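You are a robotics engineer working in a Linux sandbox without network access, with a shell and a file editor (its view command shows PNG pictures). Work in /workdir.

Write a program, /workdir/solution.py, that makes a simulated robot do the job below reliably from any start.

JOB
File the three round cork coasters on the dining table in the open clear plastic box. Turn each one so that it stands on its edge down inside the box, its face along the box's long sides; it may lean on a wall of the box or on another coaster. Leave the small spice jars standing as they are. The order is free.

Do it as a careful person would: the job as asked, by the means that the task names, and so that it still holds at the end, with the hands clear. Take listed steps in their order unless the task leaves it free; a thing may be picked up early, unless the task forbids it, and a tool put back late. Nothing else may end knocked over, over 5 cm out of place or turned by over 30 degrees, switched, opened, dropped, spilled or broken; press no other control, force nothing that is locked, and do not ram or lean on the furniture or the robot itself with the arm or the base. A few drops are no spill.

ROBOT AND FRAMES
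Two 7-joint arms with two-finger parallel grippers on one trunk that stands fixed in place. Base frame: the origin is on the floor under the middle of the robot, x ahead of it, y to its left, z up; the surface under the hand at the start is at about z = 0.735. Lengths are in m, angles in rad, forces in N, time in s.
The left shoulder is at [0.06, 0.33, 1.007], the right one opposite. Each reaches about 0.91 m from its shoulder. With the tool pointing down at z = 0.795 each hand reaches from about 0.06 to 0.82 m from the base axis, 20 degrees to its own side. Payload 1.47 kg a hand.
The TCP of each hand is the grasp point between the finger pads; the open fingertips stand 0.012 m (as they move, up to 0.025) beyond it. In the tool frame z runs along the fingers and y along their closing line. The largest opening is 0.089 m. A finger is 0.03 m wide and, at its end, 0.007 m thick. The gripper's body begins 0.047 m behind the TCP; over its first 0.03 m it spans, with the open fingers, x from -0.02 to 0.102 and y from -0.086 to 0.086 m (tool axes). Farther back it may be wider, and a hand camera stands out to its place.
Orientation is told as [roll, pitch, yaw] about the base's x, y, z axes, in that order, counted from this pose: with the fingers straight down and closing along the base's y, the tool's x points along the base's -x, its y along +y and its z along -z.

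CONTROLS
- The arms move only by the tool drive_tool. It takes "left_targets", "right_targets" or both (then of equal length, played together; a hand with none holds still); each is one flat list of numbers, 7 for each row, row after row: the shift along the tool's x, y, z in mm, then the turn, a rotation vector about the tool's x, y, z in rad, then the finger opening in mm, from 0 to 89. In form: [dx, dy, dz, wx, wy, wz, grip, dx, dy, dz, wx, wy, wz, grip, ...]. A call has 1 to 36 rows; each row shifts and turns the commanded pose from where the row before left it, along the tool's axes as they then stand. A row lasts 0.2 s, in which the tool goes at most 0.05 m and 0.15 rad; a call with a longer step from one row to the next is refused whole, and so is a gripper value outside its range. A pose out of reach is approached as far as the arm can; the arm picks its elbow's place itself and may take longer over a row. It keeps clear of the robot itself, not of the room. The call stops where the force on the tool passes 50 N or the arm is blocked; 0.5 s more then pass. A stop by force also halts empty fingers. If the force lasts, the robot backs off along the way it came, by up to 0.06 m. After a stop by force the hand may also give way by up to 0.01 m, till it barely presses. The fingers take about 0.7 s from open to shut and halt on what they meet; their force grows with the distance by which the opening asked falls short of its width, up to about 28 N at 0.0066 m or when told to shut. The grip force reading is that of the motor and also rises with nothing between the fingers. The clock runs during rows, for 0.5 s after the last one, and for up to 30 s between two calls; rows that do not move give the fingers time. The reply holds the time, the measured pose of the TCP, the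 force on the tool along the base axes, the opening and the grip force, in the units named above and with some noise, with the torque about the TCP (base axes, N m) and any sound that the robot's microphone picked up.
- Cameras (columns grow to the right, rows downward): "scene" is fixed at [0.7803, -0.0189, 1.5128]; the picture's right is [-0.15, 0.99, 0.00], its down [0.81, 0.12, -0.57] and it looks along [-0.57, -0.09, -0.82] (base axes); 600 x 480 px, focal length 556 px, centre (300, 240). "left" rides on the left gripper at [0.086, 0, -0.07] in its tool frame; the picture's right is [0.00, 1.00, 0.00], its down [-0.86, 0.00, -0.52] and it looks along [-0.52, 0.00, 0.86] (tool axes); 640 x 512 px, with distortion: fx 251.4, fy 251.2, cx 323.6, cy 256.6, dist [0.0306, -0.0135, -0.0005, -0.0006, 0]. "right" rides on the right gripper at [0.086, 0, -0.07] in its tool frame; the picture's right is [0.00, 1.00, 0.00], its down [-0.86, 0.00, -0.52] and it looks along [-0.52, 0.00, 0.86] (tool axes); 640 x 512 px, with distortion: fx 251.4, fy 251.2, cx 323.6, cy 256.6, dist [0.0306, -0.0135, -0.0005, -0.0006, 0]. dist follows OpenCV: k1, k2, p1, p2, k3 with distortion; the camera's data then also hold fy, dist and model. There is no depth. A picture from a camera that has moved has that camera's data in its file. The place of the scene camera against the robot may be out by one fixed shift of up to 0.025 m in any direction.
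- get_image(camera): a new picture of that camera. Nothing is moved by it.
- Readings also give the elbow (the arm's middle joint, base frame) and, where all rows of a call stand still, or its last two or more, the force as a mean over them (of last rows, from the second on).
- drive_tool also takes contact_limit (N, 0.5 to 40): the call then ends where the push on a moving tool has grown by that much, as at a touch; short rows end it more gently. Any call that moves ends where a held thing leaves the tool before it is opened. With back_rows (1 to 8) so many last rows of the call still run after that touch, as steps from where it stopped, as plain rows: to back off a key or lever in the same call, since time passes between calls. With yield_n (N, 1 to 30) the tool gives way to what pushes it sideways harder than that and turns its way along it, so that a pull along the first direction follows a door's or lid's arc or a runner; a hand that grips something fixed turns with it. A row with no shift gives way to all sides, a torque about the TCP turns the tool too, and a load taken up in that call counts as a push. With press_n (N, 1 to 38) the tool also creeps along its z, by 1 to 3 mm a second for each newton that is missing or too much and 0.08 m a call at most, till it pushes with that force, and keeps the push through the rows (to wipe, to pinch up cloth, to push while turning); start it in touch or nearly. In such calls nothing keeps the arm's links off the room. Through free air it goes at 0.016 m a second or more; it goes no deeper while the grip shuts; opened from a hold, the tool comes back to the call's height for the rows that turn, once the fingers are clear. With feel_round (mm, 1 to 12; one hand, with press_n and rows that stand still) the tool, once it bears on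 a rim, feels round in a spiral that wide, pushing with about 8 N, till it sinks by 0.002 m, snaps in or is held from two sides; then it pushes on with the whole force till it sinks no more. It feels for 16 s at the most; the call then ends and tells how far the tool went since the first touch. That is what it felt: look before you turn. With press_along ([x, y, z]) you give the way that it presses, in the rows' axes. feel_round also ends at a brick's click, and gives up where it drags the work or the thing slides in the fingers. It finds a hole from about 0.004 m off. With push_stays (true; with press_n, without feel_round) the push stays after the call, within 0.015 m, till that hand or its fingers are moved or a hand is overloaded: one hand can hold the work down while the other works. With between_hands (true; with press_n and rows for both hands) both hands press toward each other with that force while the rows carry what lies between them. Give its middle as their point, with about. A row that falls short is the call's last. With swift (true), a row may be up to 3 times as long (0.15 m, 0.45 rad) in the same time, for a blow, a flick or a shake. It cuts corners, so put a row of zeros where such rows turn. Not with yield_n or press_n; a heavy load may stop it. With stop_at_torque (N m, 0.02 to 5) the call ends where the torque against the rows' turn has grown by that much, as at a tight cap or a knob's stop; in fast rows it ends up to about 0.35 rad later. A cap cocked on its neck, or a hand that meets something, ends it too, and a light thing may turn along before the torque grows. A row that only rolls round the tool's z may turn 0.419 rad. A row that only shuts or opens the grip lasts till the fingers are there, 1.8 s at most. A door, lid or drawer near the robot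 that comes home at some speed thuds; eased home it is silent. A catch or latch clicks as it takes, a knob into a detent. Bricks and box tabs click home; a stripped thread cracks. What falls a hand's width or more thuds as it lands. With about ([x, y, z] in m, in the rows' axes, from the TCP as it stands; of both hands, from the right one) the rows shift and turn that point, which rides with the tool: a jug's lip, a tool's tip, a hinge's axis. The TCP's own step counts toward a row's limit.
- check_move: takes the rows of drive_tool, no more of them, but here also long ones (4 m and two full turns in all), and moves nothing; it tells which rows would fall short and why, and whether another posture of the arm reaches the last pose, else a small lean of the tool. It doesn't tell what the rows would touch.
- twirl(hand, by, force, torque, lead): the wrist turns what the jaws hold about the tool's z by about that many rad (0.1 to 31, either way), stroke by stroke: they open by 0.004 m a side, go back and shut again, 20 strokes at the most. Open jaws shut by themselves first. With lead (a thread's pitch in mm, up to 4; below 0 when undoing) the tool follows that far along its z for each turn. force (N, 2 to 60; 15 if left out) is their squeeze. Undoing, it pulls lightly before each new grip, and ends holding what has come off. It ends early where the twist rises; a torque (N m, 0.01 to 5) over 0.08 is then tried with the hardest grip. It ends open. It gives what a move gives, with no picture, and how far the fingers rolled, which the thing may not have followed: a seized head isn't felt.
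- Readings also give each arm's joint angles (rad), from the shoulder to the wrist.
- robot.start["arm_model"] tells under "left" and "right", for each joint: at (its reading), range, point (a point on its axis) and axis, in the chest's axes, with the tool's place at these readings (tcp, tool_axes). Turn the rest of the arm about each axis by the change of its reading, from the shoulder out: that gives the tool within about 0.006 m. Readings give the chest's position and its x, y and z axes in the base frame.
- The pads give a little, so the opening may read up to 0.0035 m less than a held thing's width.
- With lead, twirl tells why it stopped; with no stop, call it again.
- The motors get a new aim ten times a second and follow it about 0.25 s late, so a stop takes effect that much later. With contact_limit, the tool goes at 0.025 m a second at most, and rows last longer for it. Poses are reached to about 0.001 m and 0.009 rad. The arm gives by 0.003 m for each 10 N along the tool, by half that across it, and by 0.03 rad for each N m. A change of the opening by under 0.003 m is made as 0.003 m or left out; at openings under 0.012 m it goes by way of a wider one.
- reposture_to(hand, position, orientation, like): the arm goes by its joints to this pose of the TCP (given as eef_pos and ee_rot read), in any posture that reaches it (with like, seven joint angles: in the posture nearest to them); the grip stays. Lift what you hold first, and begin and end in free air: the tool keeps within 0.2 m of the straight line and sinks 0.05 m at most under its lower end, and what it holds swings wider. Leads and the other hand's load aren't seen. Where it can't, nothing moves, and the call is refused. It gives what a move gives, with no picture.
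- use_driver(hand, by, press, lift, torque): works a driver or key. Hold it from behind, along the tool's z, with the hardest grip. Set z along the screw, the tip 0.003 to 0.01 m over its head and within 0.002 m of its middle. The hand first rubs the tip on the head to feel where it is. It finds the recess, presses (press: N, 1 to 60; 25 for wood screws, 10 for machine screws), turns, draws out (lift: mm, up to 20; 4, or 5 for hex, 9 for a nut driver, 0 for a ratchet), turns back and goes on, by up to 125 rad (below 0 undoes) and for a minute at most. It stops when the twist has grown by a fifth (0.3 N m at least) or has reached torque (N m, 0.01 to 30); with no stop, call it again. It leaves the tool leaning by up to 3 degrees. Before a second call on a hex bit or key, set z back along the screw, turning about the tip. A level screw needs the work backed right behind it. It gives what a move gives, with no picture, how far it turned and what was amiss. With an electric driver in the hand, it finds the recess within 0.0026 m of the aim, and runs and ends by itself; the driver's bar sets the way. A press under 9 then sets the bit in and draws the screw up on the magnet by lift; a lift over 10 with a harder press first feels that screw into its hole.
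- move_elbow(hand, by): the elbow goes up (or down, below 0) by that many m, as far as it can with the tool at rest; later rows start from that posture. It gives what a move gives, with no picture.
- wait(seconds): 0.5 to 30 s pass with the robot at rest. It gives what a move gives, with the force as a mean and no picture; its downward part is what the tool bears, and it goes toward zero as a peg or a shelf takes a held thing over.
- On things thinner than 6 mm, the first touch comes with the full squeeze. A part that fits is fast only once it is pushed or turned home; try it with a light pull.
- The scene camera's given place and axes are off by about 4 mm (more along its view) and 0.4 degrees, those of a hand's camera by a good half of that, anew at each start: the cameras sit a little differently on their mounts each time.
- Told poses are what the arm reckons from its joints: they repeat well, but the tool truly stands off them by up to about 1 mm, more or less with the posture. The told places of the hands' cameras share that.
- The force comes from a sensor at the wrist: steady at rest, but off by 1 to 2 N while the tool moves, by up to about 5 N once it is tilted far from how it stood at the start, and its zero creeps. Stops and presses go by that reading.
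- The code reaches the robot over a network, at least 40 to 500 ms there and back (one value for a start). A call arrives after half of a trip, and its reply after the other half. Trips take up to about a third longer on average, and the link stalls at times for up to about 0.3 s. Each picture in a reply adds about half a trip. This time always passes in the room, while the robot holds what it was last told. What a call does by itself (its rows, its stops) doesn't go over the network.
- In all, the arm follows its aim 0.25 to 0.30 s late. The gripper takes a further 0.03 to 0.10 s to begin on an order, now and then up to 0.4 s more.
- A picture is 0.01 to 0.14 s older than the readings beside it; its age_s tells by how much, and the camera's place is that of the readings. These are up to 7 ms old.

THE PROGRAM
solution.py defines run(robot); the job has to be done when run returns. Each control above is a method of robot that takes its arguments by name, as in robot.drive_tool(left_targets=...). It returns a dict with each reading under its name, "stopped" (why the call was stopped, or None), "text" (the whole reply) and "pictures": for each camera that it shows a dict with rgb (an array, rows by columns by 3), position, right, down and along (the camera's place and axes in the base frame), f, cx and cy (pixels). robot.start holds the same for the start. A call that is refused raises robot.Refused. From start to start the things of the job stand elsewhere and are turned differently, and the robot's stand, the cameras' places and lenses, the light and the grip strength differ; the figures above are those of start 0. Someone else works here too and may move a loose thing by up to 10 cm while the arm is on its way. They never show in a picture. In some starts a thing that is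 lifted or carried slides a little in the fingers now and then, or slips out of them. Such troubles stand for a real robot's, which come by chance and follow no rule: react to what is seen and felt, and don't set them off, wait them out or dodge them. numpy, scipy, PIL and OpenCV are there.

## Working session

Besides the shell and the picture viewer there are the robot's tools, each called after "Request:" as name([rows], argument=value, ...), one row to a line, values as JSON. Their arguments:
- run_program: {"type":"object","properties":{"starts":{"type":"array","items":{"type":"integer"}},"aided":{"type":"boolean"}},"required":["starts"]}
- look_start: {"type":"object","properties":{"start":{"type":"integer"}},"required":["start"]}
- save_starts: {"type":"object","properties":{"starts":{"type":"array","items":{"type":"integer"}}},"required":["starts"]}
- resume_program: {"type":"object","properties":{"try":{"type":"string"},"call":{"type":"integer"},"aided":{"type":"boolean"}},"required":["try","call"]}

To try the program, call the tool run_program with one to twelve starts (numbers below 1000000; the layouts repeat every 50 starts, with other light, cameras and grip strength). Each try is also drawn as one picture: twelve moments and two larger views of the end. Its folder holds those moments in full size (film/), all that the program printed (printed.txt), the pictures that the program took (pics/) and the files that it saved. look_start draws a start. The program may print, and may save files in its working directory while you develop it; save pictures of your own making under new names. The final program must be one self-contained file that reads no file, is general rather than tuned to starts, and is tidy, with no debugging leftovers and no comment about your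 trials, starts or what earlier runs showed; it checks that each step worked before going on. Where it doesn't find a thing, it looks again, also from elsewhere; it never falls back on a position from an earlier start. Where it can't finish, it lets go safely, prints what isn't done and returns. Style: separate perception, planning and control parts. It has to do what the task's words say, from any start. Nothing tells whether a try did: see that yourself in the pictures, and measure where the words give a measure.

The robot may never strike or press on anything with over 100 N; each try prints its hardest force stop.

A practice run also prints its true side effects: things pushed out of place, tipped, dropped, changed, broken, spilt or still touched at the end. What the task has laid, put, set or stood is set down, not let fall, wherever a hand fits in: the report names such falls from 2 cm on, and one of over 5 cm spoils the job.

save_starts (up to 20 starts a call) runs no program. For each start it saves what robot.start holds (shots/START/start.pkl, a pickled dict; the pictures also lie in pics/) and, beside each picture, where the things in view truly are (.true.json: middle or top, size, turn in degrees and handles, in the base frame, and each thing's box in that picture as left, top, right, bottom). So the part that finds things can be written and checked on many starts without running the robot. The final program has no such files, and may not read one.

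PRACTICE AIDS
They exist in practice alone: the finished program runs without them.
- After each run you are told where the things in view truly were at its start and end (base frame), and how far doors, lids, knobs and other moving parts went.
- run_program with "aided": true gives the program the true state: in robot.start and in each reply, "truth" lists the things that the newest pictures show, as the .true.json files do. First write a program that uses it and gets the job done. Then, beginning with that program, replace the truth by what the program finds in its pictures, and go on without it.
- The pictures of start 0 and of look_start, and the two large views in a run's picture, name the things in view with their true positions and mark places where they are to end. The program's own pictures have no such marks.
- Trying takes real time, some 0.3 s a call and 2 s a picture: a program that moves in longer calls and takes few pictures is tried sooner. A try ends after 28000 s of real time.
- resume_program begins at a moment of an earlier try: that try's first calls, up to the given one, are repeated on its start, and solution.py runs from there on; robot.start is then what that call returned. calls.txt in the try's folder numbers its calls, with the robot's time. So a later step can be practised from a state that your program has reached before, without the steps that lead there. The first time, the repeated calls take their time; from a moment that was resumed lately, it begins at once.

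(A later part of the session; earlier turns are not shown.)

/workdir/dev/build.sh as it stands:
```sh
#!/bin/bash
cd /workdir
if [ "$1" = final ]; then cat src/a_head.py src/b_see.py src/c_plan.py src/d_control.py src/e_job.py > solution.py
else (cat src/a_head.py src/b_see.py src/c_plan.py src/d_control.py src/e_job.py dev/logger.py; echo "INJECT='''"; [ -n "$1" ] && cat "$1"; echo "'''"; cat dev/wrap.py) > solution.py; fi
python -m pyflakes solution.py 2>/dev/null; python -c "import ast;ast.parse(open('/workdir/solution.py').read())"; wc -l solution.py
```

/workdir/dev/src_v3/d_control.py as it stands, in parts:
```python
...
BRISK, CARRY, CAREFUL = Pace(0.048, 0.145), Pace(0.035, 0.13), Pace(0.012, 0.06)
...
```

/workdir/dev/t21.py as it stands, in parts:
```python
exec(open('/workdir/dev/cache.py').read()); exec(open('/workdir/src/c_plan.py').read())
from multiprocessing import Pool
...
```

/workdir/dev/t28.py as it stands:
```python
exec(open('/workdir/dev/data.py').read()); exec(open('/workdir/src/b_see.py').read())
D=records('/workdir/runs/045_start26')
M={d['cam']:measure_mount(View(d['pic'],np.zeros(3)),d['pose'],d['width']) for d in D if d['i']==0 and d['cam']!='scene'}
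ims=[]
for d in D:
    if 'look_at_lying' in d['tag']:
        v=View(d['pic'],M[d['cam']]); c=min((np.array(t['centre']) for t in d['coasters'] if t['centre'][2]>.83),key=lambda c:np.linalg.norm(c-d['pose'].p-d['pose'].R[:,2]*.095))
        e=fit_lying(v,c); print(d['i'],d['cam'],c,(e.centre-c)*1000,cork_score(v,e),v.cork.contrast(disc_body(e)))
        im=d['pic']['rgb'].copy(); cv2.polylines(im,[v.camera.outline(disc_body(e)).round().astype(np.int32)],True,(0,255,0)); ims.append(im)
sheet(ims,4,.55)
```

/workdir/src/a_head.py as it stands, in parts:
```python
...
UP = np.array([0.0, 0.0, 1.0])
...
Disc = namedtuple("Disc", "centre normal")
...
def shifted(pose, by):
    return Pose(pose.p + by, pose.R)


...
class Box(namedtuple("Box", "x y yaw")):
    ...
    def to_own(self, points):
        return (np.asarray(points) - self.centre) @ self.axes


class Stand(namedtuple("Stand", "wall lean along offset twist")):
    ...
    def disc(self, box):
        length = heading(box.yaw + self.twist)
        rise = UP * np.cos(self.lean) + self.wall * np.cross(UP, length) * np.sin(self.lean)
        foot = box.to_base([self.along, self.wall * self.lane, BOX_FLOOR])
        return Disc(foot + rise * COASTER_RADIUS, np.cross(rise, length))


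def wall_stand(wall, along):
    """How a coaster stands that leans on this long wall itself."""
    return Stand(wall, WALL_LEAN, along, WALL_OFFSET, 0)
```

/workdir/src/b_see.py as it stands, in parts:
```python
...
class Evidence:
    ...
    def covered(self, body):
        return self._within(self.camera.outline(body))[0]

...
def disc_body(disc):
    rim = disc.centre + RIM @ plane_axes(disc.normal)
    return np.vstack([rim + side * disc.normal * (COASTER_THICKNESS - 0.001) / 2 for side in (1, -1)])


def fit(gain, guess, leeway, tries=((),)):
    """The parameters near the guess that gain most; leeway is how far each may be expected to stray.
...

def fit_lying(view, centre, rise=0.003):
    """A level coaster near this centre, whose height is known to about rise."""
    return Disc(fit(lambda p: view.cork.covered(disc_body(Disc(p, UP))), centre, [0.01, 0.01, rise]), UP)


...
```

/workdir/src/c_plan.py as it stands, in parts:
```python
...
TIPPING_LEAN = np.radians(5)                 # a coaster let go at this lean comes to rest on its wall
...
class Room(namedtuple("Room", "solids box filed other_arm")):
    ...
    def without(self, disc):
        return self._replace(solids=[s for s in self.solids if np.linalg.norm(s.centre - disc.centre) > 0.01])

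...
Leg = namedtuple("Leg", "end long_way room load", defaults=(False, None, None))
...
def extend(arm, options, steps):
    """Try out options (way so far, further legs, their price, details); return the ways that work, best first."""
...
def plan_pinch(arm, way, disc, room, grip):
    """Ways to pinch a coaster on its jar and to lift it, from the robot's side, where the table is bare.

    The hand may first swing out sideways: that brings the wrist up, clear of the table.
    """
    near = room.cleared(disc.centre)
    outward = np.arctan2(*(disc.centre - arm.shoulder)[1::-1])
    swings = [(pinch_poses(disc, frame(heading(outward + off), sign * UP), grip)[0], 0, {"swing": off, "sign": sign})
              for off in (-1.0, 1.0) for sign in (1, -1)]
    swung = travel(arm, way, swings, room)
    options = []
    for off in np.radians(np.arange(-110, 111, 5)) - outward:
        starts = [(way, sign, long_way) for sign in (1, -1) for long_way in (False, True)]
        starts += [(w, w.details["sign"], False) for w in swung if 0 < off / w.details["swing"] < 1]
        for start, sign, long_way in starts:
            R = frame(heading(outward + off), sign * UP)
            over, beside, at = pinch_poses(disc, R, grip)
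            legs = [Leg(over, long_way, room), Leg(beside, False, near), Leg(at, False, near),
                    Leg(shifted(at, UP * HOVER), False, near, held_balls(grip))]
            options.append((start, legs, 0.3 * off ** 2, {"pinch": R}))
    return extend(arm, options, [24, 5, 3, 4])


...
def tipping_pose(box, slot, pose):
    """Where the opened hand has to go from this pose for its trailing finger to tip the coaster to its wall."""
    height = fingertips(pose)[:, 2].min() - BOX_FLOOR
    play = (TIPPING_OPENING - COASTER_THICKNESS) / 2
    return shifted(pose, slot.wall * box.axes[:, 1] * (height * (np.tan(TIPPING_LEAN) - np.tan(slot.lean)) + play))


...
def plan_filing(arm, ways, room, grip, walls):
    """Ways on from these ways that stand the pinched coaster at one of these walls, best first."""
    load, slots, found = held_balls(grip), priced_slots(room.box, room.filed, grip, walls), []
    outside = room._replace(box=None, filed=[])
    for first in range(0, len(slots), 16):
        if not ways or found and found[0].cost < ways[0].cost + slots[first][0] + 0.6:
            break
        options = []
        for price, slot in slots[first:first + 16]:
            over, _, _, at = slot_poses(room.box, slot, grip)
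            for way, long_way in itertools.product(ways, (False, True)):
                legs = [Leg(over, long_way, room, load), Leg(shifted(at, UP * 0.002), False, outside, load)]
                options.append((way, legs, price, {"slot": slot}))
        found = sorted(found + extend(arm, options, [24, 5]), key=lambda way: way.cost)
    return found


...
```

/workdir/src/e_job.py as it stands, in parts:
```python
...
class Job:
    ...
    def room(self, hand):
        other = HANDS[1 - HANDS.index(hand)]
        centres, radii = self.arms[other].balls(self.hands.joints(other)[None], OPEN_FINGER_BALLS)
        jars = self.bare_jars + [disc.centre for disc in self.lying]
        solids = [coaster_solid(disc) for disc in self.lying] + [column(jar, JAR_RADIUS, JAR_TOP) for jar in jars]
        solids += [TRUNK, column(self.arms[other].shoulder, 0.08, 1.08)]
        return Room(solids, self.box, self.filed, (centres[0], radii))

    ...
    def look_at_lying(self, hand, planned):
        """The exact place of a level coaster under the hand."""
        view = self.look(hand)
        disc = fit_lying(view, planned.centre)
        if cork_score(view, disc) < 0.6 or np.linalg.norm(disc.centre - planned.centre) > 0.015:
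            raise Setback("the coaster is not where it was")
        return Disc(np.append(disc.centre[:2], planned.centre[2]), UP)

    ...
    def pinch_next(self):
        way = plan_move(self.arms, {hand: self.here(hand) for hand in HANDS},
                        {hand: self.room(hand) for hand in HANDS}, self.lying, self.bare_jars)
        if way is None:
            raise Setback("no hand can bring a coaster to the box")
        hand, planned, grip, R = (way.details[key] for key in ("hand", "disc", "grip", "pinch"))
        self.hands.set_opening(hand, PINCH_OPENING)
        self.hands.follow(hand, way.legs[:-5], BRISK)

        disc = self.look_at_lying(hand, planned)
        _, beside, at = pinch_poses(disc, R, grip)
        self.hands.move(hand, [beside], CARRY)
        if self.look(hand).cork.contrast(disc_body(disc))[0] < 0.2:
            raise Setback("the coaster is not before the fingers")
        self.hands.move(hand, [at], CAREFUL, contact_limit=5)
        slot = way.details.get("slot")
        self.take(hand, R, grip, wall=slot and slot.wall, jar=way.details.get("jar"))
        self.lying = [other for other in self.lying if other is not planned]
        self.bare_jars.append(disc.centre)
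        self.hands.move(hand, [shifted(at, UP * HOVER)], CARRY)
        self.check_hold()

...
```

```bash
cd /workdir && python - <<'E'
def edit(p,*pairs):
    s=open(p).read()
    for a,b in pairs:
        assert s.count(a)==1,(p,a,s.count(a)); s=s.replace(a,b)
    open(p,'w').write(s)
edit('src/c_plan.py',
('''            options.append((start, legs, 0.3 * off ** 2, {"pinch": R}))
''','''            options.append((start, legs, 0.3 * off ** 2, {"pinch": R, "approach": start.legs + legs[:1]}))
'''),
('''            for way, long_way in itertools.product(ways, (False, True)):
                legs = [Leg(over, long_way, room, load), Leg(shifted(at, UP * 0.002), False, outside, load)]
                options.append((way, legs, price, {"slot": slot}))
        found = sorted(found + extend(arm, options, [24, 5]), key=lambda way: way.cost)
''','''            stood = shifted(at, UP * 0.002)
            tipped = tipping_pose(room.box, slot, stood) if slot.lean < TIPPING_LEAN else stood
            for way, long_way in itertools.product(ways, (False, True)):
                legs = [Leg(over, long_way, room, load), Leg(stood, False, outside, load), Leg(tipped, False, outside)]
                options.append((way, legs, price, {"slot": slot}))
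        found = sorted(found + extend(arm, options, [24, 5, 2]), key=lambda way: way.cost)
'''))
edit('src/b_see.py',
('''def fit_lying(view, centre, rise=0.003):
    """A level coaster near this centre, whose height is known to about rise."""
    return Disc(fit(lambda p: view.cork.covered(disc_body(Disc(p, UP))), centre, [0.01, 0.01, rise]), UP)
''','''def fit_lying(view, centre, rise=0.003, others=()):
    """A level coaster near this centre, whose height is known to about rise, beside these other discs."""
    cork = view.cork.without([disc_body(disc) for disc in others])
    return Disc(fit(lambda p: cork.covered(disc_body(Disc(p, UP))), centre, [0.01, 0.01, rise]), UP)
'''))
edit('src/e_job.py',
('''        disc = fit_lying(view, planned.centre)
''','''        disc = fit_lying(view, planned.centre, others=[stand.disc(self.box) for stand in self.filed])
'''),
('way.legs[:-5], BRISK','way.details["approach"], BRISK'))
edit('dev/t28.py',("e=fit_lying(v,c);","b=d['box']; O=[wall_stand(int(np.sign(o[1])),int(np.sign(o[1]))*o[0]*np.sign(o[1])).disc(b) for o in (b.to_own(t['centre']) for t in d['coasters'] if t['centre'][2]<.8)]; e=fit_lying(v,c+[.002,-.002,0],others=O);"))
E
export OMP_NUM_THREADS=1 OPENBLAS_NUM_THREADS=1; python dev/t28.py; python dev/plan_rand.py $(seq 0 49) > dev/p5.txt; wc -l dev/p5.txt; diff <(sed 's/ [0-9]*s$//' dev/p4.txt | sort -n) <(sed 's/ [0-9]*s$//' dev/p5.txt | sort -n); grep -c FAILED dev/p5.txt
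```

```text
9 right [ 0.45  -0.2    0.834] [0.261 0.937 0.54 ] 0.9829644159578378 (np.float64(0.9829644159578378), np.float64(-0.7675608172257503))
20 left [0.45  0.18  0.834] [ 0.749 -0.344  1.21 ] 0.9676078530525928 (np.float64(0.9676078530525928), np.float64(-0.9620447828522015))
51 right [ 0.45  -0.2    0.834] [0.165 1.338 0.4  ] 0.9849059817833736 (np.float64(0.9849059817833736), np.float64(-0.772791606259742))
71 right [0.353 0.004 0.834] [-0.236  0.239  0.89 ] 0.9811909093940578 (np.float64(0.9811909093940578), np.float64(-0.6907686430394199))
86 left [0.353 0.004 0.834] [-0.088  1.035  2.34 ] 0.9764208188185514 (np.float64(0.9764208188185514), np.float64(-0.44583383166756857))
101 left [0.353 0.004 0.834] [0.199 0.861 2.531] 0.9782489947860145 (np.float64(0.9782489947860145), np.float64(-0.4448374926728392))
116 left [0.353 0.004 0.834] [-0.058  0.786  2.586] 0.9789728112667673 (np.float64(0.9789728112667673), np.float64(-0.4422180939275652))
131 right [0.353 0.004 0.834] [-0.382  0.333  0.971] 0.9811358462657759 (np.float64(0.9811358462657759), np.float64(-0.6621352761929657))
50 dev/p5.txt
2c2
< 1 mid[0.37 0.  ] box [0.68 0.12 2.86]|r 1.6 l7|r 3.1 l-14|l 1.5 l6
---
> 1 mid[0.37 0.  ] box [0.68 0.12 2.86]|r 1.6 l7|l 1.5 l7|l 2.7 l6
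27c27
< 26 mid[0.37 0.  ] box [ 0.46 -0.02 -1.5 ]|l 2.3 l-14|r 1.4 l7|r 1.9 l6
---
> 26 mid[0.37 0.  ] box [ 0.46 -0.02 -1.5 ]|r 1.4 l7|r 2.2 l7|l 1.5 l6
0
```

```bash
cd /workdir && dev/build.sh final && awk 'length>120' solution.py | wc -l && grep -n -i -E 'open\(|pickle|truth|debug|trial|INJECT|imwrite|imread|TODO' solution.py; python - <<'E'
import ast,re,collections
s=open('/workdir/solution.py').read(); t=ast.parse(s)
names=[n.name for n in ast.walk(t) if isinstance(n,(ast.FunctionDef,ast.ClassDef))]
names+=[x.id for n in t.body if isinstance(n,ast.Assign) for g in n.targets for x in ast.walk(g) if isinstance(x,ast.Name)]
c=collections.Counter(re.findall(r'\w+',s)); print('unused:',[n for n in names if c[n]<2])
E
md5sum solution.py
```

```text
1352 solution.py
0
unused: []
53d75d35f860740e65d523bd6e023852  solution.py
```

Request:
run_program(starts=[326])

```text
start 326: the program ran to its end; ended at 151 s after 66 calls; force stops 0; side effects: none; picture: runs/047_start326/film.png
truly, at the start (base frame, m): cork coaster middle [0.37, 0.0, 0.834], turned 90.0 degrees; food box top [0.461, -0.019, 0.739], turned -86.0 degrees; cork coaster middle [0.45, 0.18, 0.834], turned 90.0 degrees; cork coaster middle [0.45, -0.2, 0.834], turned 90.0 degrees; spice jar middle [0.45, -0.2, 0.781], turned 90.0 degrees; spice jar middle [0.45, 0.18, 0.781], turned 90.0 degrees; autumn mug middle [0.588, -0.489, 0.788], turned -130.0 degrees; spice jar middle [0.37, 0.0, 0.781], turned 90.0 degrees; round trivet middle [0.772, -0.139, 0.739], turned 90.0 degrees; food box middle [0.461, -0.019, 0.765], turned -86.0 degrees; paper towel stand middle [0.848, -0.415, 0.887], turned 130.0 degrees
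truly, at the end (base frame, m): cork coaster middle [0.428, -0.011, 0.785], turned 60.0 degrees; food box top [0.462, -0.019, 0.739], turned -85.0 degrees; cork coaster middle [0.438, -0.039, 0.786], turned -92.0 degrees; cork coaster middle [0.496, -0.022, 0.785], turned -103.0 degrees; lid middle [0.45, -0.2, 0.823], turned 90.0 degrees; lid middle [0.45, 0.18, 0.823], turned 90.0 degrees; autumn mug middle [0.588, -0.489, 0.788], turned -130.0 degrees; spice jar middle [0.45, -0.2, 0.781], turned 90.0 degrees; spice jar middle [0.45, 0.18, 0.781], turned 90.0 degrees; plastic tub middle [0.445, -0.71, 0.805], turned 90.0 degrees; oilcloth clip middle [0.232, -0.58, 0.723], turned 90.0 degrees
All coasters stand in the box.
```

Request:
run_program(starts=[341,301,347,315,332,307,323,325,322,334,306,304])

```text
start 341: the program ran to its end; ended at 205 s after 82 calls; force stops 0; side effects: none; picture: runs/048_start341/film.png
truly, at the start (base frame, m): cork coaster middle [0.37, 0.0, 0.834], turned 90.0 degrees; food box top [0.625, 0.235, 0.739], turned 142.0 degrees; cork coaster middle [0.45, 0.18, 0.834], turned 90.0 degrees; cork coaster middle [0.45, -0.2, 0.834], turned 90.0 degrees; spice jar middle [0.45, -0.2, 0.781], turned 90.0 degrees; spice jar middle [0.45, 0.18, 0.781], turned 90.0 degrees; spice jar middle [0.37, 0.0, 0.781], turned 90.0 degrees; food box middle [0.625, 0.235, 0.765], turned 142.0 degrees; round trivet middle [0.772, -0.139, 0.739], turned 90.0 degrees
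truly, at the end (base frame, m): cork coaster middle [0.598, 0.214, 0.785], turned -176.0 degrees; food box top [0.626, 0.235, 0.739], turned 143.0 degrees; cork coaster middle [0.654, 0.255, 0.785], turned -22.0 degrees; cork coaster middle [0.634, 0.263, 0.785], turned -23.0 degrees; lid middle [0.45, -0.2, 0.823], turned 90.0 degrees; lid middle [0.45, 0.18, 0.823], turned 90.0 degrees; autumn mug middle [0.588, -0.489, 0.788], turned -130.0 degrees; spice jar middle [0.45, -0.2, 0.781], turned 90.0 degrees; spice jar middle [0.45, 0.18, 0.781], turned 90.0 degrees; food box middle [0.626, 0.235, 0.765], turned 143.0 degrees
All coasters stand in the box.

start 301: the program ran to its end; ended at 167 s after 70 calls; force stops 0; side effects: none; picture: runs/048_start301/film.png
truly, at the start (base frame, m): cork coaster middle [0.37, 0.0, 0.834], turned 90.0 degrees; food box top [0.68, 0.119, 0.739], turned 164.0 degrees; cork coaster middle [0.45, 0.18, 0.834], turned 90.0 degrees; cork coaster middle [0.45, -0.2, 0.834], turned 90.0 degrees; spice jar middle [0.45, -0.2, 0.781], turned 90.0 degrees; spice jar middle [0.45, 0.18, 0.781], turned 90.0 degrees; spice jar middle [0.37, 0.0, 0.781], turned 90.0 degrees; food box middle [0.68, 0.119, 0.765], turned 164.0 degrees; round trivet middle [0.772, -0.139, 0.739], turned 90.0 degrees; autumn mug middle [0.588, -0.489, 0.788], turned -130.0 degrees
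truly, at the end (base frame, m): cork coaster middle [0.704, 0.143, 0.785], turned -33.0 degrees; food box top [0.679, 0.119, 0.739], turned 164.0 degrees; cork coaster middle [0.674, 0.145, 0.785], turned 152.0 degrees; cork coaster middle [0.661, 0.089, 0.786], turned -7.0 degrees; lid middle [0.45, -0.2, 0.823], turned 90.0 degrees; lid middle [0.45, 0.18, 0.823], turned 90.0 degrees; autumn mug middle [0.588, -0.489, 0.788], turned -130.0 degrees; spice jar middle [0.45, -0.2, 0.781], turned 90.0 degrees; spice jar middle [0.45, 0.18, 0.781], turned 90.0 degrees; plastic tub middle [0.445, -0.71, 0.805], turned 90.0 degrees; oilcloth clip middle [0.232, -0.58, 0.723], turned 90.0 degrees
All coasters stand in the box.

start 347: the program ran to its end; ended at 156 s after 69 calls; force stops 0; side effects: none; picture: runs/048_start347/film.png
truly, at the start (base frame, m): cork coaster middle [0.37, 0.0, 0.834], turned 90.0 degrees; food box top [0.69, 0.095, 0.739], turned 159.0 degrees; cork coaster middle [0.45, 0.18, 0.834], turned 90.0 degrees; cork coaster middle [0.45, -0.2, 0.834], turned 90.0 degrees; spice jar middle [0.45, -0.2, 0.781], turned 90.0 degrees; spice jar middle [0.45, 0.18, 0.781], turned 90.0 degrees; autumn mug middle [0.588, -0.489, 0.788], turned -130.0 degrees; round trivet middle [0.772, -0.139, 0.739], turned 90.0 degrees; spice jar middle [0.37, 0.0, 0.781], turned 90.0 degrees; paper towel stand middle [0.848, -0.415, 0.887], turned 130.0 degrees; food box middle [0.69, 0.095, 0.765], turned 159.0 degrees
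truly, at the end (base frame, m): cork coaster middle [0.708, 0.125, 0.785], turned -35.0 degrees; food box top [0.69, 0.096, 0.739], turned 160.0 degrees; cork coaster middle [0.692, 0.066, 0.785], turned -63.0 degrees; cork coaster middle [0.669, 0.069, 0.786], turned -10.0 degrees; lid middle [0.45, -0.2, 0.823], turned 90.0 degrees; autumn mug middle [0.588, -0.489, 0.788], turned -130.0 degrees; lid middle [0.45, 0.18, 0.823], turned 90.0 degrees; spice jar middle [0.45, -0.2, 0.781], turned 90.0 degrees; spice jar middle [0.45, 0.18, 0.781], turned 90.0 degrees; oilcloth clip middle [0.232, -0.58, 0.723], turned 90.0 degrees
All coasters stand in the box.

start 315: the program ran to its end; ended at 439 s after 164 calls; force stops 0; side effects: none; picture: runs/048_start315/film.png
truly, at the start (base frame, m): cork coaster middle [0.42, 0.0, 0.834], turned 90.0 degrees; food box top [0.769, 0.091, 0.739], turned -172.0 degrees; cork coaster middle [0.5, 0.18, 0.834], turned 90.0 degrees; cork coaster middle [0.5, -0.2, 0.834], turned 90.0 degrees; spice jar middle [0.5, -0.2, 0.781], turned 90.0 degrees; spice jar middle [0.5, 0.18, 0.781], turned 90.0 degrees; spice jar middle [0.42, 0.0, 0.781], turned 90.0 degrees; autumn mug middle [0.638, -0.489, 0.788], turned -130.0 degrees; round trivet middle [0.822, -0.139, 0.739], turned 90.0 degrees; food box middle [0.769, 0.091, 0.765], turned -172.0 degrees
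truly, at the end (base frame, m): cork coaster middle [0.764, 0.057, 0.785], turned 15.0 degrees; food box top [0.769, 0.091, 0.739], turned -171.0 degrees; cork coaster middle [0.774, 0.126, 0.785], turned -179.0 degrees; cork coaster middle [0.749, 0.115, 0.786], turned -175.0 degrees; lid middle [0.5, -0.2, 0.823], turned 90.0 degrees; lid middle [0.497, 0.182, 0.823], turned 90.0 degrees; autumn mug middle [0.638, -0.489, 0.788], turned -130.0 degrees; spice jar middle [0.5, -0.2, 0.781], turned 90.0 degrees; spice jar middle [0.497, 0.182, 0.781], turned 90.0 degrees; oilcloth clip middle [0.282, -0.58, 0.723], turned 90.0 degrees; plastic tub middle [0.495, -0.71, 0.805], turned 90.0 degrees
Setback: the right hand was stopped: stopped in row 31 (right hand): the held thing left the tool; the commanded pose is now the measured one.
Setback: the right hand was stopped: stopped in row 29 (right hand): the held thing left the tool; the commanded pose is now the measured one.
Setback: the coaster is not in the fingers.
Setback: the left hand was stopped: stopped in row 15 (left hand): the held thing left the tool; the commanded pose is now the measured one.
All coasters stand in the box.

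start 332: the program ran to its end; ended at 165 s after 70 calls; force stops 0; side effects: none; picture: runs/048_start332/film.png
truly, at the start (base frame, m): cork coaster middle [0.37, 0.0, 0.834], turned 90.0 degrees; food box top [0.736, 0.136, 0.739], turned 21.0 degrees; cork coaster middle [0.45, 0.18, 0.834], turned 90.0 degrees; cork coaster middle [0.45, -0.2, 0.834], turned 90.0 degrees; spice jar middle [0.45, 0.18, 0.781], turned 90.0 degrees; spice jar middle [0.45, -0.2, 0.781], turned 90.0 degrees; spice jar middle [0.37, 0.0, 0.781], turned 90.0 degrees; food box middle [0.736, 0.136, 0.765], turned 21.0 degrees
truly, at the end (base frame, m): cork coaster middle [0.711, 0.155, 0.785], turned 158.0 degrees; food box top [0.736, 0.136, 0.739], turned 22.0 degrees; cork coaster middle [0.731, 0.17, 0.785], turned -174.0 degrees; cork coaster middle [0.742, 0.102, 0.785], turned 29.0 degrees; plastic box lid middle [0.625, -0.625, 0.988], turned 130.0 degrees; lid middle [0.45, -0.2, 0.823], turned 90.0 degrees; lid middle [0.45, 0.18, 0.823], turned 90.0 degrees; autumn mug middle [0.588, -0.489, 0.788], turned -130.0 degrees; spice jar middle [0.45, -0.2, 0.781], turned 90.0 degrees; spice jar middle [0.45, 0.18, 0.781], turned 90.0 degrees; plastic tub middle [0.445, -0.71, 0.805], turned 90.0 degrees; oilcloth clip middle [0.232, -0.58, 0.723], turned 90.0 degrees; steel roasting pan middle [0.71, -0.725, 0.937], turned 130.0 degrees
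All coasters stand in the box.

start 307: the program ran to its end; ended at 177 s after 67 calls; force stops 0; side effects: none; picture: runs/048_start307/film.png
truly, at the start (base frame, m): cork coaster middle [0.37, -0.05, 0.834], turned 90.0 degrees; food box top [0.554, -0.268, 0.739], turned 94.0 degrees; cork coaster middle [0.45, 0.13, 0.834], turned 90.0 degrees; cork coaster middle [0.45, -0.25, 0.834], turned 90.0 degrees; spice jar middle [0.45, -0.25, 0.781], turned 90.0 degrees; spice jar middle [0.45, 0.13, 0.781], turned 90.0 degrees; food box middle [0.554, -0.268, 0.765], turned 94.0 degrees; spice jar middle [0.37, -0.05, 0.781], turned 90.0 degrees; autumn mug middle [0.588, -0.539, 0.788], turned -130.0 degrees; plastic box lid middle [0.625, -0.675, 0.988], turned 130.0 degrees
truly, at the end (base frame, m): cork coaster middle [0.53, -0.288, 0.785], turned 55.0 degrees; food box top [0.554, -0.268, 0.739], turned 94.0 degrees; cork coaster middle [0.588, -0.272, 0.785], turned 54.0 degrees; cork coaster middle [0.52, -0.261, 0.786], turned -71.0 degrees; lid middle [0.45, -0.25, 0.823], turned 90.0 degrees; spice jar middle [0.45, -0.25, 0.781], turned 90.0 degrees; plastic box lid middle [0.625, -0.675, 0.988], turned 130.0 degrees; autumn mug middle [0.588, -0.539, 0.788], turned -130.0 degrees; food box middle [0.554, -0.268, 0.765], turned 94.0 degrees; lid middle [0.45, 0.13, 0.823], turned 90.0 degrees; spice jar middle [0.45, 0.13, 0.781], turned 90.0 degrees; plastic tub middle [0.445, -0.76, 0.805], turned 90.0 degrees; oilcloth clip middle [0.232, -0.63, 0.723], turned 90.0 degrees; lid middle [0.37, -0.05, 0.823], turned 90.0 degrees
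All coasters stand in the box.

start 323: the program ran to its end; ended at 179 s after 68 calls; force stops 0; side effects: none; picture: runs/048_start323/film.png
truly, at the start (base frame, m): cork coaster middle [0.37, 0.0, 0.834], turned 90.0 degrees; food box top [0.566, -0.188, 0.739], turned 86.0 degrees; cork coaster middle [0.45, 0.18, 0.834], turned 90.0 degrees; cork coaster middle [0.45, -0.2, 0.834], turned 90.0 degrees; spice jar middle [0.45, 0.18, 0.781], turned 90.0 degrees; spice jar middle [0.45, -0.2, 0.781], turned 90.0 degrees; spice jar middle [0.37, 0.0, 0.781], turned 90.0 degrees; food box middle [0.566, -0.188, 0.765], turned 86.0 degrees; autumn mug middle [0.588, -0.489, 0.788], turned -130.0 degrees
truly, at the end (base frame, m): cork coaster middle [0.54, -0.207, 0.785], turned 47.0 degrees; food box top [0.567, -0.188, 0.739], turned 87.0 degrees; cork coaster middle [0.534, -0.181, 0.785], turned -136.0 degrees; cork coaster middle [0.6, -0.196, 0.785], turned -101.0 degrees; plastic box lid middle [0.625, -0.625, 0.988], turned 130.0 degrees; lid middle [0.45, -0.2, 0.823], turned 90.0 degrees; autumn mug middle [0.588, -0.489, 0.788], turned -130.0 degrees; lid middle [0.45, 0.18, 0.823], turned 90.0 degrees; spice jar middle [0.45, -0.2, 0.781], turned 90.0 degrees; spice jar middle [0.45, 0.18, 0.781], turned 90.0 degrees; plastic tub middle [0.445, -0.71, 0.805], turned 90.0 degrees; food box middle [0.567, -0.188, 0.765], turned 87.0 degrees; oilcloth clip middle [0.232, -0.58, 0.723], turned 90.0 degrees; steel roasting pan middle [0.71, -0.725, 0.937], turned 130.0 degrees
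All coasters stand in the box.

start 325: the program ran to its end; ended at 164 s after 69 calls; force stops 0; side effects: none; picture: runs/048_start325/film.png
truly, at the start (base frame, m): cork coaster middle [0.37, 0.0, 0.834], turned 90.0 degrees; food box top [0.687, 0.033, 0.739], turned -179.0 degrees; cork coaster middle [0.45, 0.18, 0.834], turned 90.0 degrees; cork coaster middle [0.45, -0.2, 0.834], turned 90.0 degrees; spice jar middle [0.45, 0.18, 0.781], turned 90.0 degrees; spice jar middle [0.45, -0.2, 0.781], turned 90.0 degrees; spice jar middle [0.37, 0.0, 0.781], turned 90.0 degrees; food box middle [0.687, 0.033, 0.765], turned -179.0 degrees; autumn mug middle [0.588, -0.489, 0.788], turned -130.0 degrees; round trivet middle [0.772, -0.139, 0.739], turned 90.0 degrees
truly, at the end (base frame, m): cork coaster middle [0.698, 0.07, 0.786], turned -9.0 degrees; food box top [0.69, 0.036, 0.739], turned -178.0 degrees; cork coaster middle [0.672, 0.062, 0.786], turned 176.0 degrees; cork coaster middle [0.683, 0.002, 0.786], turned 16.0 degrees; lid middle [0.45, -0.2, 0.823], turned 90.0 degrees; lid middle [0.45, 0.18, 0.823], turned 90.0 degrees; autumn mug middle [0.588, -0.489, 0.788], turned -130.0 degrees; spice jar middle [0.45, -0.2, 0.781], turned 90.0 degrees; spice jar middle [0.45, 0.18, 0.781], turned 90.0 degrees; oilcloth clip middle [0.232, -0.58, 0.723], turned 90.0 degrees
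All coasters stand in the box.

start 322: the program ran to its end; ended at 189 s after 68 calls; force stops 0; side effects: none; picture: runs/048_start322/film.png
truly, at the start (base frame, m): cork coaster middle [0.37, 0.0, 0.834], turned 90.0 degrees; food box top [0.707, 0.103, 0.739], turned 89.0 degrees; cork coaster middle [0.45, 0.18, 0.834], turned 90.0 degrees; cork coaster middle [0.45, -0.2, 0.834], turned 90.0 degrees; spice jar middle [0.45, -0.2, 0.781], turned 90.0 degrees; spice jar middle [0.45, 0.18, 0.781], turned 90.0 degrees; autumn mug middle [0.588, -0.489, 0.788], turned -130.0 degrees; round trivet middle [0.772, -0.139, 0.739], turned 90.0 degrees; spice jar middle [0.37, 0.0, 0.781], turned 90.0 degrees; paper towel stand middle [0.848, -0.415, 0.887], turned 130.0 degrees; food box middle [0.707, 0.103, 0.765], turned 89.0 degrees
truly, at the end (base frame, m): cork coaster middle [0.674, 0.116, 0.785], turned -132.0 degrees; food box top [0.707, 0.104, 0.739], turned 89.0 degrees; cork coaster middle [0.741, 0.096, 0.785], turned -54.0 degrees; cork coaster middle [0.681, 0.085, 0.785], turned 83.0 degrees; lid middle [0.45, -0.2, 0.823], turned 90.0 degrees; lid middle [0.45, 0.18, 0.823], turned 90.0 degrees; autumn mug middle [0.588, -0.489, 0.788], turned -130.0 degrees; spice jar middle [0.45, -0.2, 0.781], turned 90.0 degrees; spice jar middle [0.45, 0.18, 0.781], turned 90.0 degrees; plastic tub middle [0.445, -0.71, 0.805], turned 90.0 degrees; oilcloth clip middle [0.232, -0.58, 0.723], turned 90.0 degrees
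All coasters stand in the box.

start 334: the program ran to its end; ended at 181 s after 68 calls; force stops 0; side effects: none; picture: runs/048_start334/film.png
truly, at the start (base frame, m): cork coaster middle [0.42, 0.05, 0.834], turned 90.0 degrees; food box top [0.721, 0.137, 0.739], turned -95.0 degrees; cork coaster middle [0.5, 0.23, 0.834], turned 90.0 degrees; cork coaster middle [0.5, -0.15, 0.834], turned 90.0 degrees; spice jar middle [0.5, -0.15, 0.781], turned 90.0 degrees; spice jar middle [0.5, 0.23, 0.781], turned 90.0 degrees; spice jar middle [0.42, 0.05, 0.781], turned 90.0 degrees; food box middle [0.721, 0.137, 0.765], turned -95.0 degrees
truly, at the end (base frame, m): cork coaster middle [0.694, 0.126, 0.785], turned 132.0 degrees; food box top [0.719, 0.14, 0.739], turned -94.0 degrees; cork coaster middle [0.751, 0.125, 0.785], turned -85.0 degrees; cork coaster middle [0.686, 0.15, 0.785], turned -52.0 degrees; lid middle [0.5, 0.23, 0.823], turned 90.0 degrees; spice jar middle [0.5, 0.23, 0.781], turned 90.0 degrees; autumn mug middle [0.638, -0.439, 0.788], turned -130.0 degrees; lid middle [0.5, -0.15, 0.823], turned 90.0 degrees; oilcloth clip middle [0.282, -0.53, 0.723], turned 90.0 degrees; spice jar middle [0.5, -0.15, 0.781], turned 90.0 degrees; lid middle [0.42, 0.05, 0.823], turned 90.0 degrees
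All coasters stand in the box.

start 306: the program ran to its end; ended at 151 s after 67 calls; force stops 0; side effects: none; picture: runs/048_start306/film.png
truly, at the start (base frame, m): cork coaster middle [0.42, -0.05, 0.834], turned 90.0 degrees; food box top [0.712, 0.024, 0.739], turned 70.0 degrees; cork coaster middle [0.5, 0.13, 0.834], turned 90.0 degrees; cork coaster middle [0.5, -0.25, 0.834], turned 90.0 degrees; spice jar middle [0.5, 0.13, 0.781], turned 90.0 degrees; spice jar middle [0.5, -0.25, 0.781], turned 90.0 degrees; spice jar middle [0.42, -0.05, 0.781], turned 90.0 degrees; food box middle [0.712, 0.024, 0.765], turned 70.0 degrees
truly, at the end (base frame, m): cork coaster middle [0.686, 0.045, 0.786], turned -42.0 degrees; food box top [0.714, 0.024, 0.739], turned 71.0 degrees; cork coaster middle [0.684, 0.015, 0.786], turned -122.0 degrees; cork coaster middle [0.736, -0.002, 0.785], turned -167.0 degrees; lid middle [0.5, -0.25, 0.823], turned 90.0 degrees; spice jar middle [0.5, -0.25, 0.781], turned 90.0 degrees; plastic box lid middle [0.675, -0.675, 0.988], turned 130.0 degrees; autumn mug middle [0.638, -0.539, 0.788], turned -130.0 degrees; lid middle [0.5, 0.13, 0.823], turned 90.0 degrees; spice jar middle [0.5, 0.13, 0.781], turned 90.0 degrees; oilcloth clip middle [0.282, -0.63, 0.723], turned 90.0 degrees; lid middle [0.42, -0.05, 0.823], turned 90.0 degrees; plastic tub middle [0.495, -0.76, 0.805], turned 90.0 degrees
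All coasters stand in the box.

start 304: the program ran to its end; ended at 163 s after 69 calls; force stops 0; side effects: none; picture: runs/048_start304/film.png
truly, at the start (base frame, m): cork coaster middle [0.37, -0.05, 0.834], turned 90.0 degrees; food box top [0.506, -0.115, 0.739], turned -173.0 degrees; cork coaster middle [0.45, 0.13, 0.834], turned 90.0 degrees; cork coaster middle [0.45, -0.25, 0.834], turned 90.0 degrees; spice jar middle [0.45, 0.13, 0.781], turned 90.0 degrees; spice jar middle [0.37, -0.05, 0.781], turned 90.0 degrees; spice jar middle [0.45, -0.25, 0.781], turned 90.0 degrees; food box middle [0.506, -0.115, 0.765], turned -173.0 degrees; autumn mug middle [0.588, -0.539, 0.788], turned -130.0 degrees
truly, at the end (base frame, m): cork coaster middle [0.514, -0.08, 0.785], turned -24.0 degrees; food box top [0.507, -0.114, 0.739], turned -172.0 degrees; cork coaster middle [0.49, -0.089, 0.785], turned 176.0 degrees; cork coaster middle [0.506, -0.148, 0.785], turned 22.0 degrees; lid middle [0.45, -0.25, 0.823], turned 90.0 degrees; spice jar middle [0.45, -0.25, 0.781], turned 90.0 degrees; autumn mug middle [0.588, -0.539, 0.788], turned -130.0 degrees; lid middle [0.45, 0.13, 0.823], turned 90.0 degrees; spice jar middle [0.45, 0.13, 0.781], turned 90.0 degrees; food box middle [0.507, -0.114, 0.765], turned -172.0 degrees; oilcloth clip middle [0.232, -0.63, 0.723], turned 90.0 degrees; lid middle [0.37, -0.05, 0.823], turned 90.0 degrees
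All coasters stand in the box.
```

View /workdir/runs/048_start315/film.png

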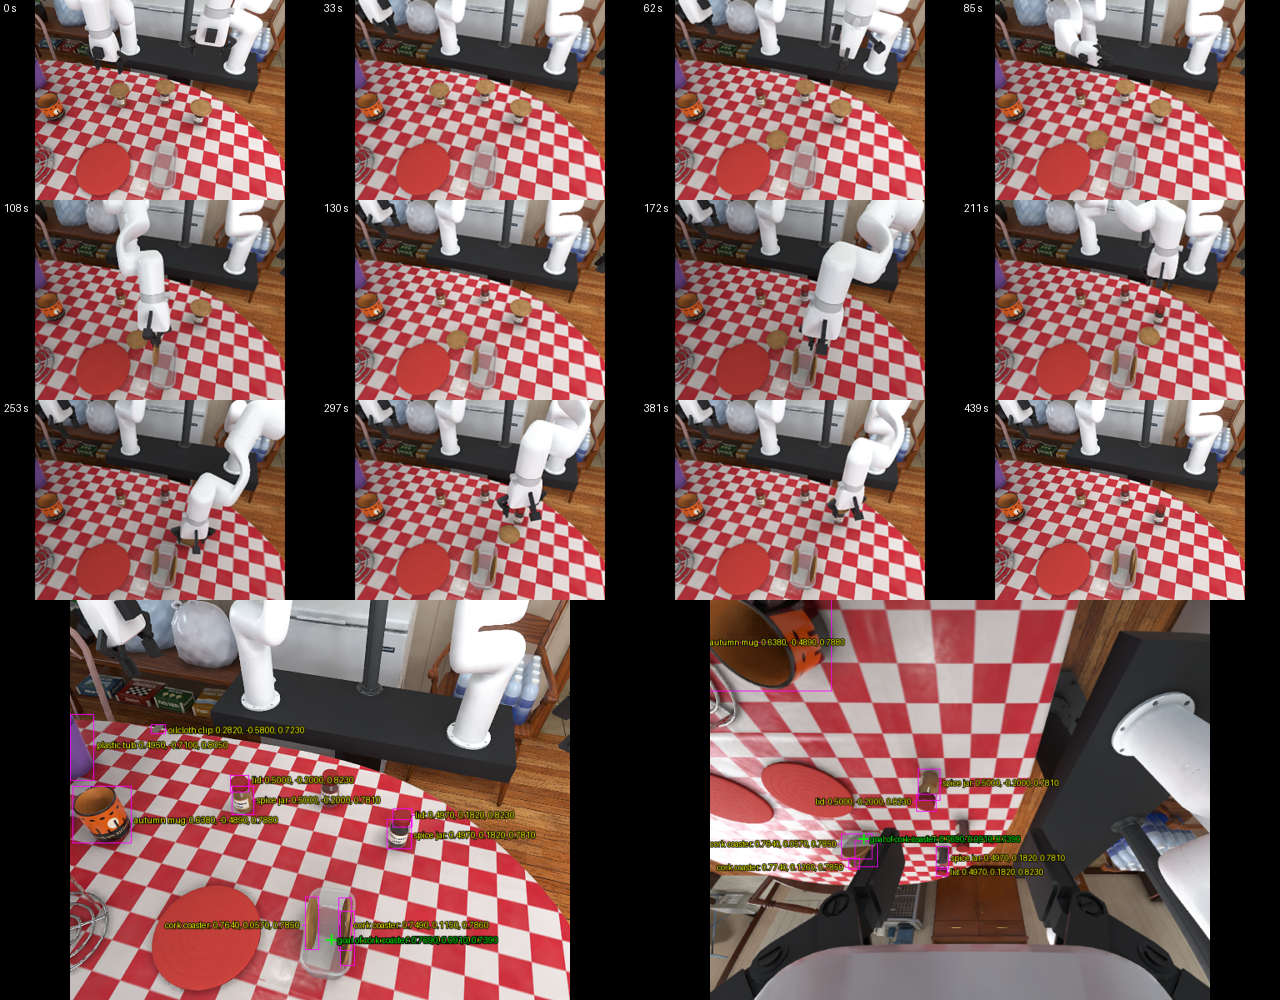

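```bash
cd /workdir && ls runs/048_start315 runs/048_start315/film; awk '{printf "%s:%s:%s ", $1,$2,substr($4,1,3)}' runs/048_start315/calls.txt | cut -c1-1500; echo; ls runs/048_start315/pics | grep png | tr '\n' ' '
```

```text
runs/048_start315:
calls.txt
film
film.png
pics
printed.txt
solution.py

runs/048_start315/film:
00_0s.png
01_33s.png
02_62s.png
03_85s.png
04_108s.png
05_130s.png
06_172s.png
07_211s.png
08_253s.png
09_297s.png
10_381s.png
11_439s.png
1:6.3:rep 2:6.7:get 3:9.0:rep 4:15.1:rep 5:15.4:get 6:18.4:rep 7:33.4:dri 8:39.3:dri 9:39.6:get 10:41.7:dri 11:42.0:get 12:45.1:dri 13:46.5:dri 14:48.4:dri 15:55.5:dri 16:56.5:rep 17:59.3:rep 18:62.1:rep 19:62.5:get 20:65.5:rep 21:67.8:rep 22:68.1:get 23:70.6:rep 24:79.2:dri 25:84.7:dri 26:85.0:get 27:87.1:dri 28:87.5:get 29:90.4:dri 30:92.0:dri 31:94.0:dri 32:102.2:dri 33:105.4:dri 34:105.7:get 35:108.5:dri 36:108.8:get 37:111.9:dri 38:115.7:dri 39:117.2:dri 40:119.1:dri 41:121.0:dri 42:122.8:dri 43:123.3:get 44:126.4:rep 45:129.7:dri 46:135.5:dri 47:135.9:get 48:138.0:dri 49:138.5:get 50:141.4:dri 51:143.1:dri 52:145.2:dri 53:153.3:dri 54:156.0:dri 55:156.4:get 56:159.2:dri 57:159.5:get 58:162.7:dri 59:166.4:dri 60:167.8:dri 61:169.8:dri 62:171.5:dri 63:173.5:dri 64:173.8:get 65:177.1:rep 66:179.7:dri 67:183.4:dri 68:183.7:get 69:192.1:dri 70:195.9:dri 71:197.0:dri 72:199.0:dri 73:204.8:dri 74:211.5:dri 75:212.6:rep 76:215.5:rep 77:218.4:rep 78:218.8:get 79:221.9:rep 80:224.7:rep 81:225.1:get 82:228.1:rep 83:233.3:dri 84:234.6:dri 85:235.0:get 86:238.0:rep 87:240.1:dri 88:243.8:dri 89:244.1:get 90:252.6:dri 91:256.2:dri 92:257.2:dri 93:259.2:dri 94:260.4:dri 95:266.3:dri 96:268.4:rep 97:270.3:rep 98:272.4:rep 99:272.7:get 100:275.0:rep 101:277.1:rep 102:277.4:get 103:280.6:rep 104:285.4:dri 105:286.8:dri 106:287.1:get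 107:290.2:rep 108:292.6:dri 109:296.6:dri 110:297.0:get 111:305.4:dri 112:308.9:dri 113:310.0:dri 114:312.0:dri 115:315.7:dri 116:317.0:dri 117:319.8:dri 118:

000_left.png 000_right.png 000_scene.png 003_left.png 007_right.png 013_right.png 015_right.png 026_left.png 030_right.png 036_right.png 038_right.png 046_right.png 049_right.png 058_right.png 063_left.png 066_left.png 073_left.png 075_left.png 084_left.png 089_right.png 101_left.png 105_right.png 109_left.png 114_left.png 126_left.png 129_right.png 134_left.png 139_left.png 151_left.png 154_right.png 159_left.png 163_left.png 179_left.png 181_left.png 188_left.png 190_left.png 198_left.png 
```

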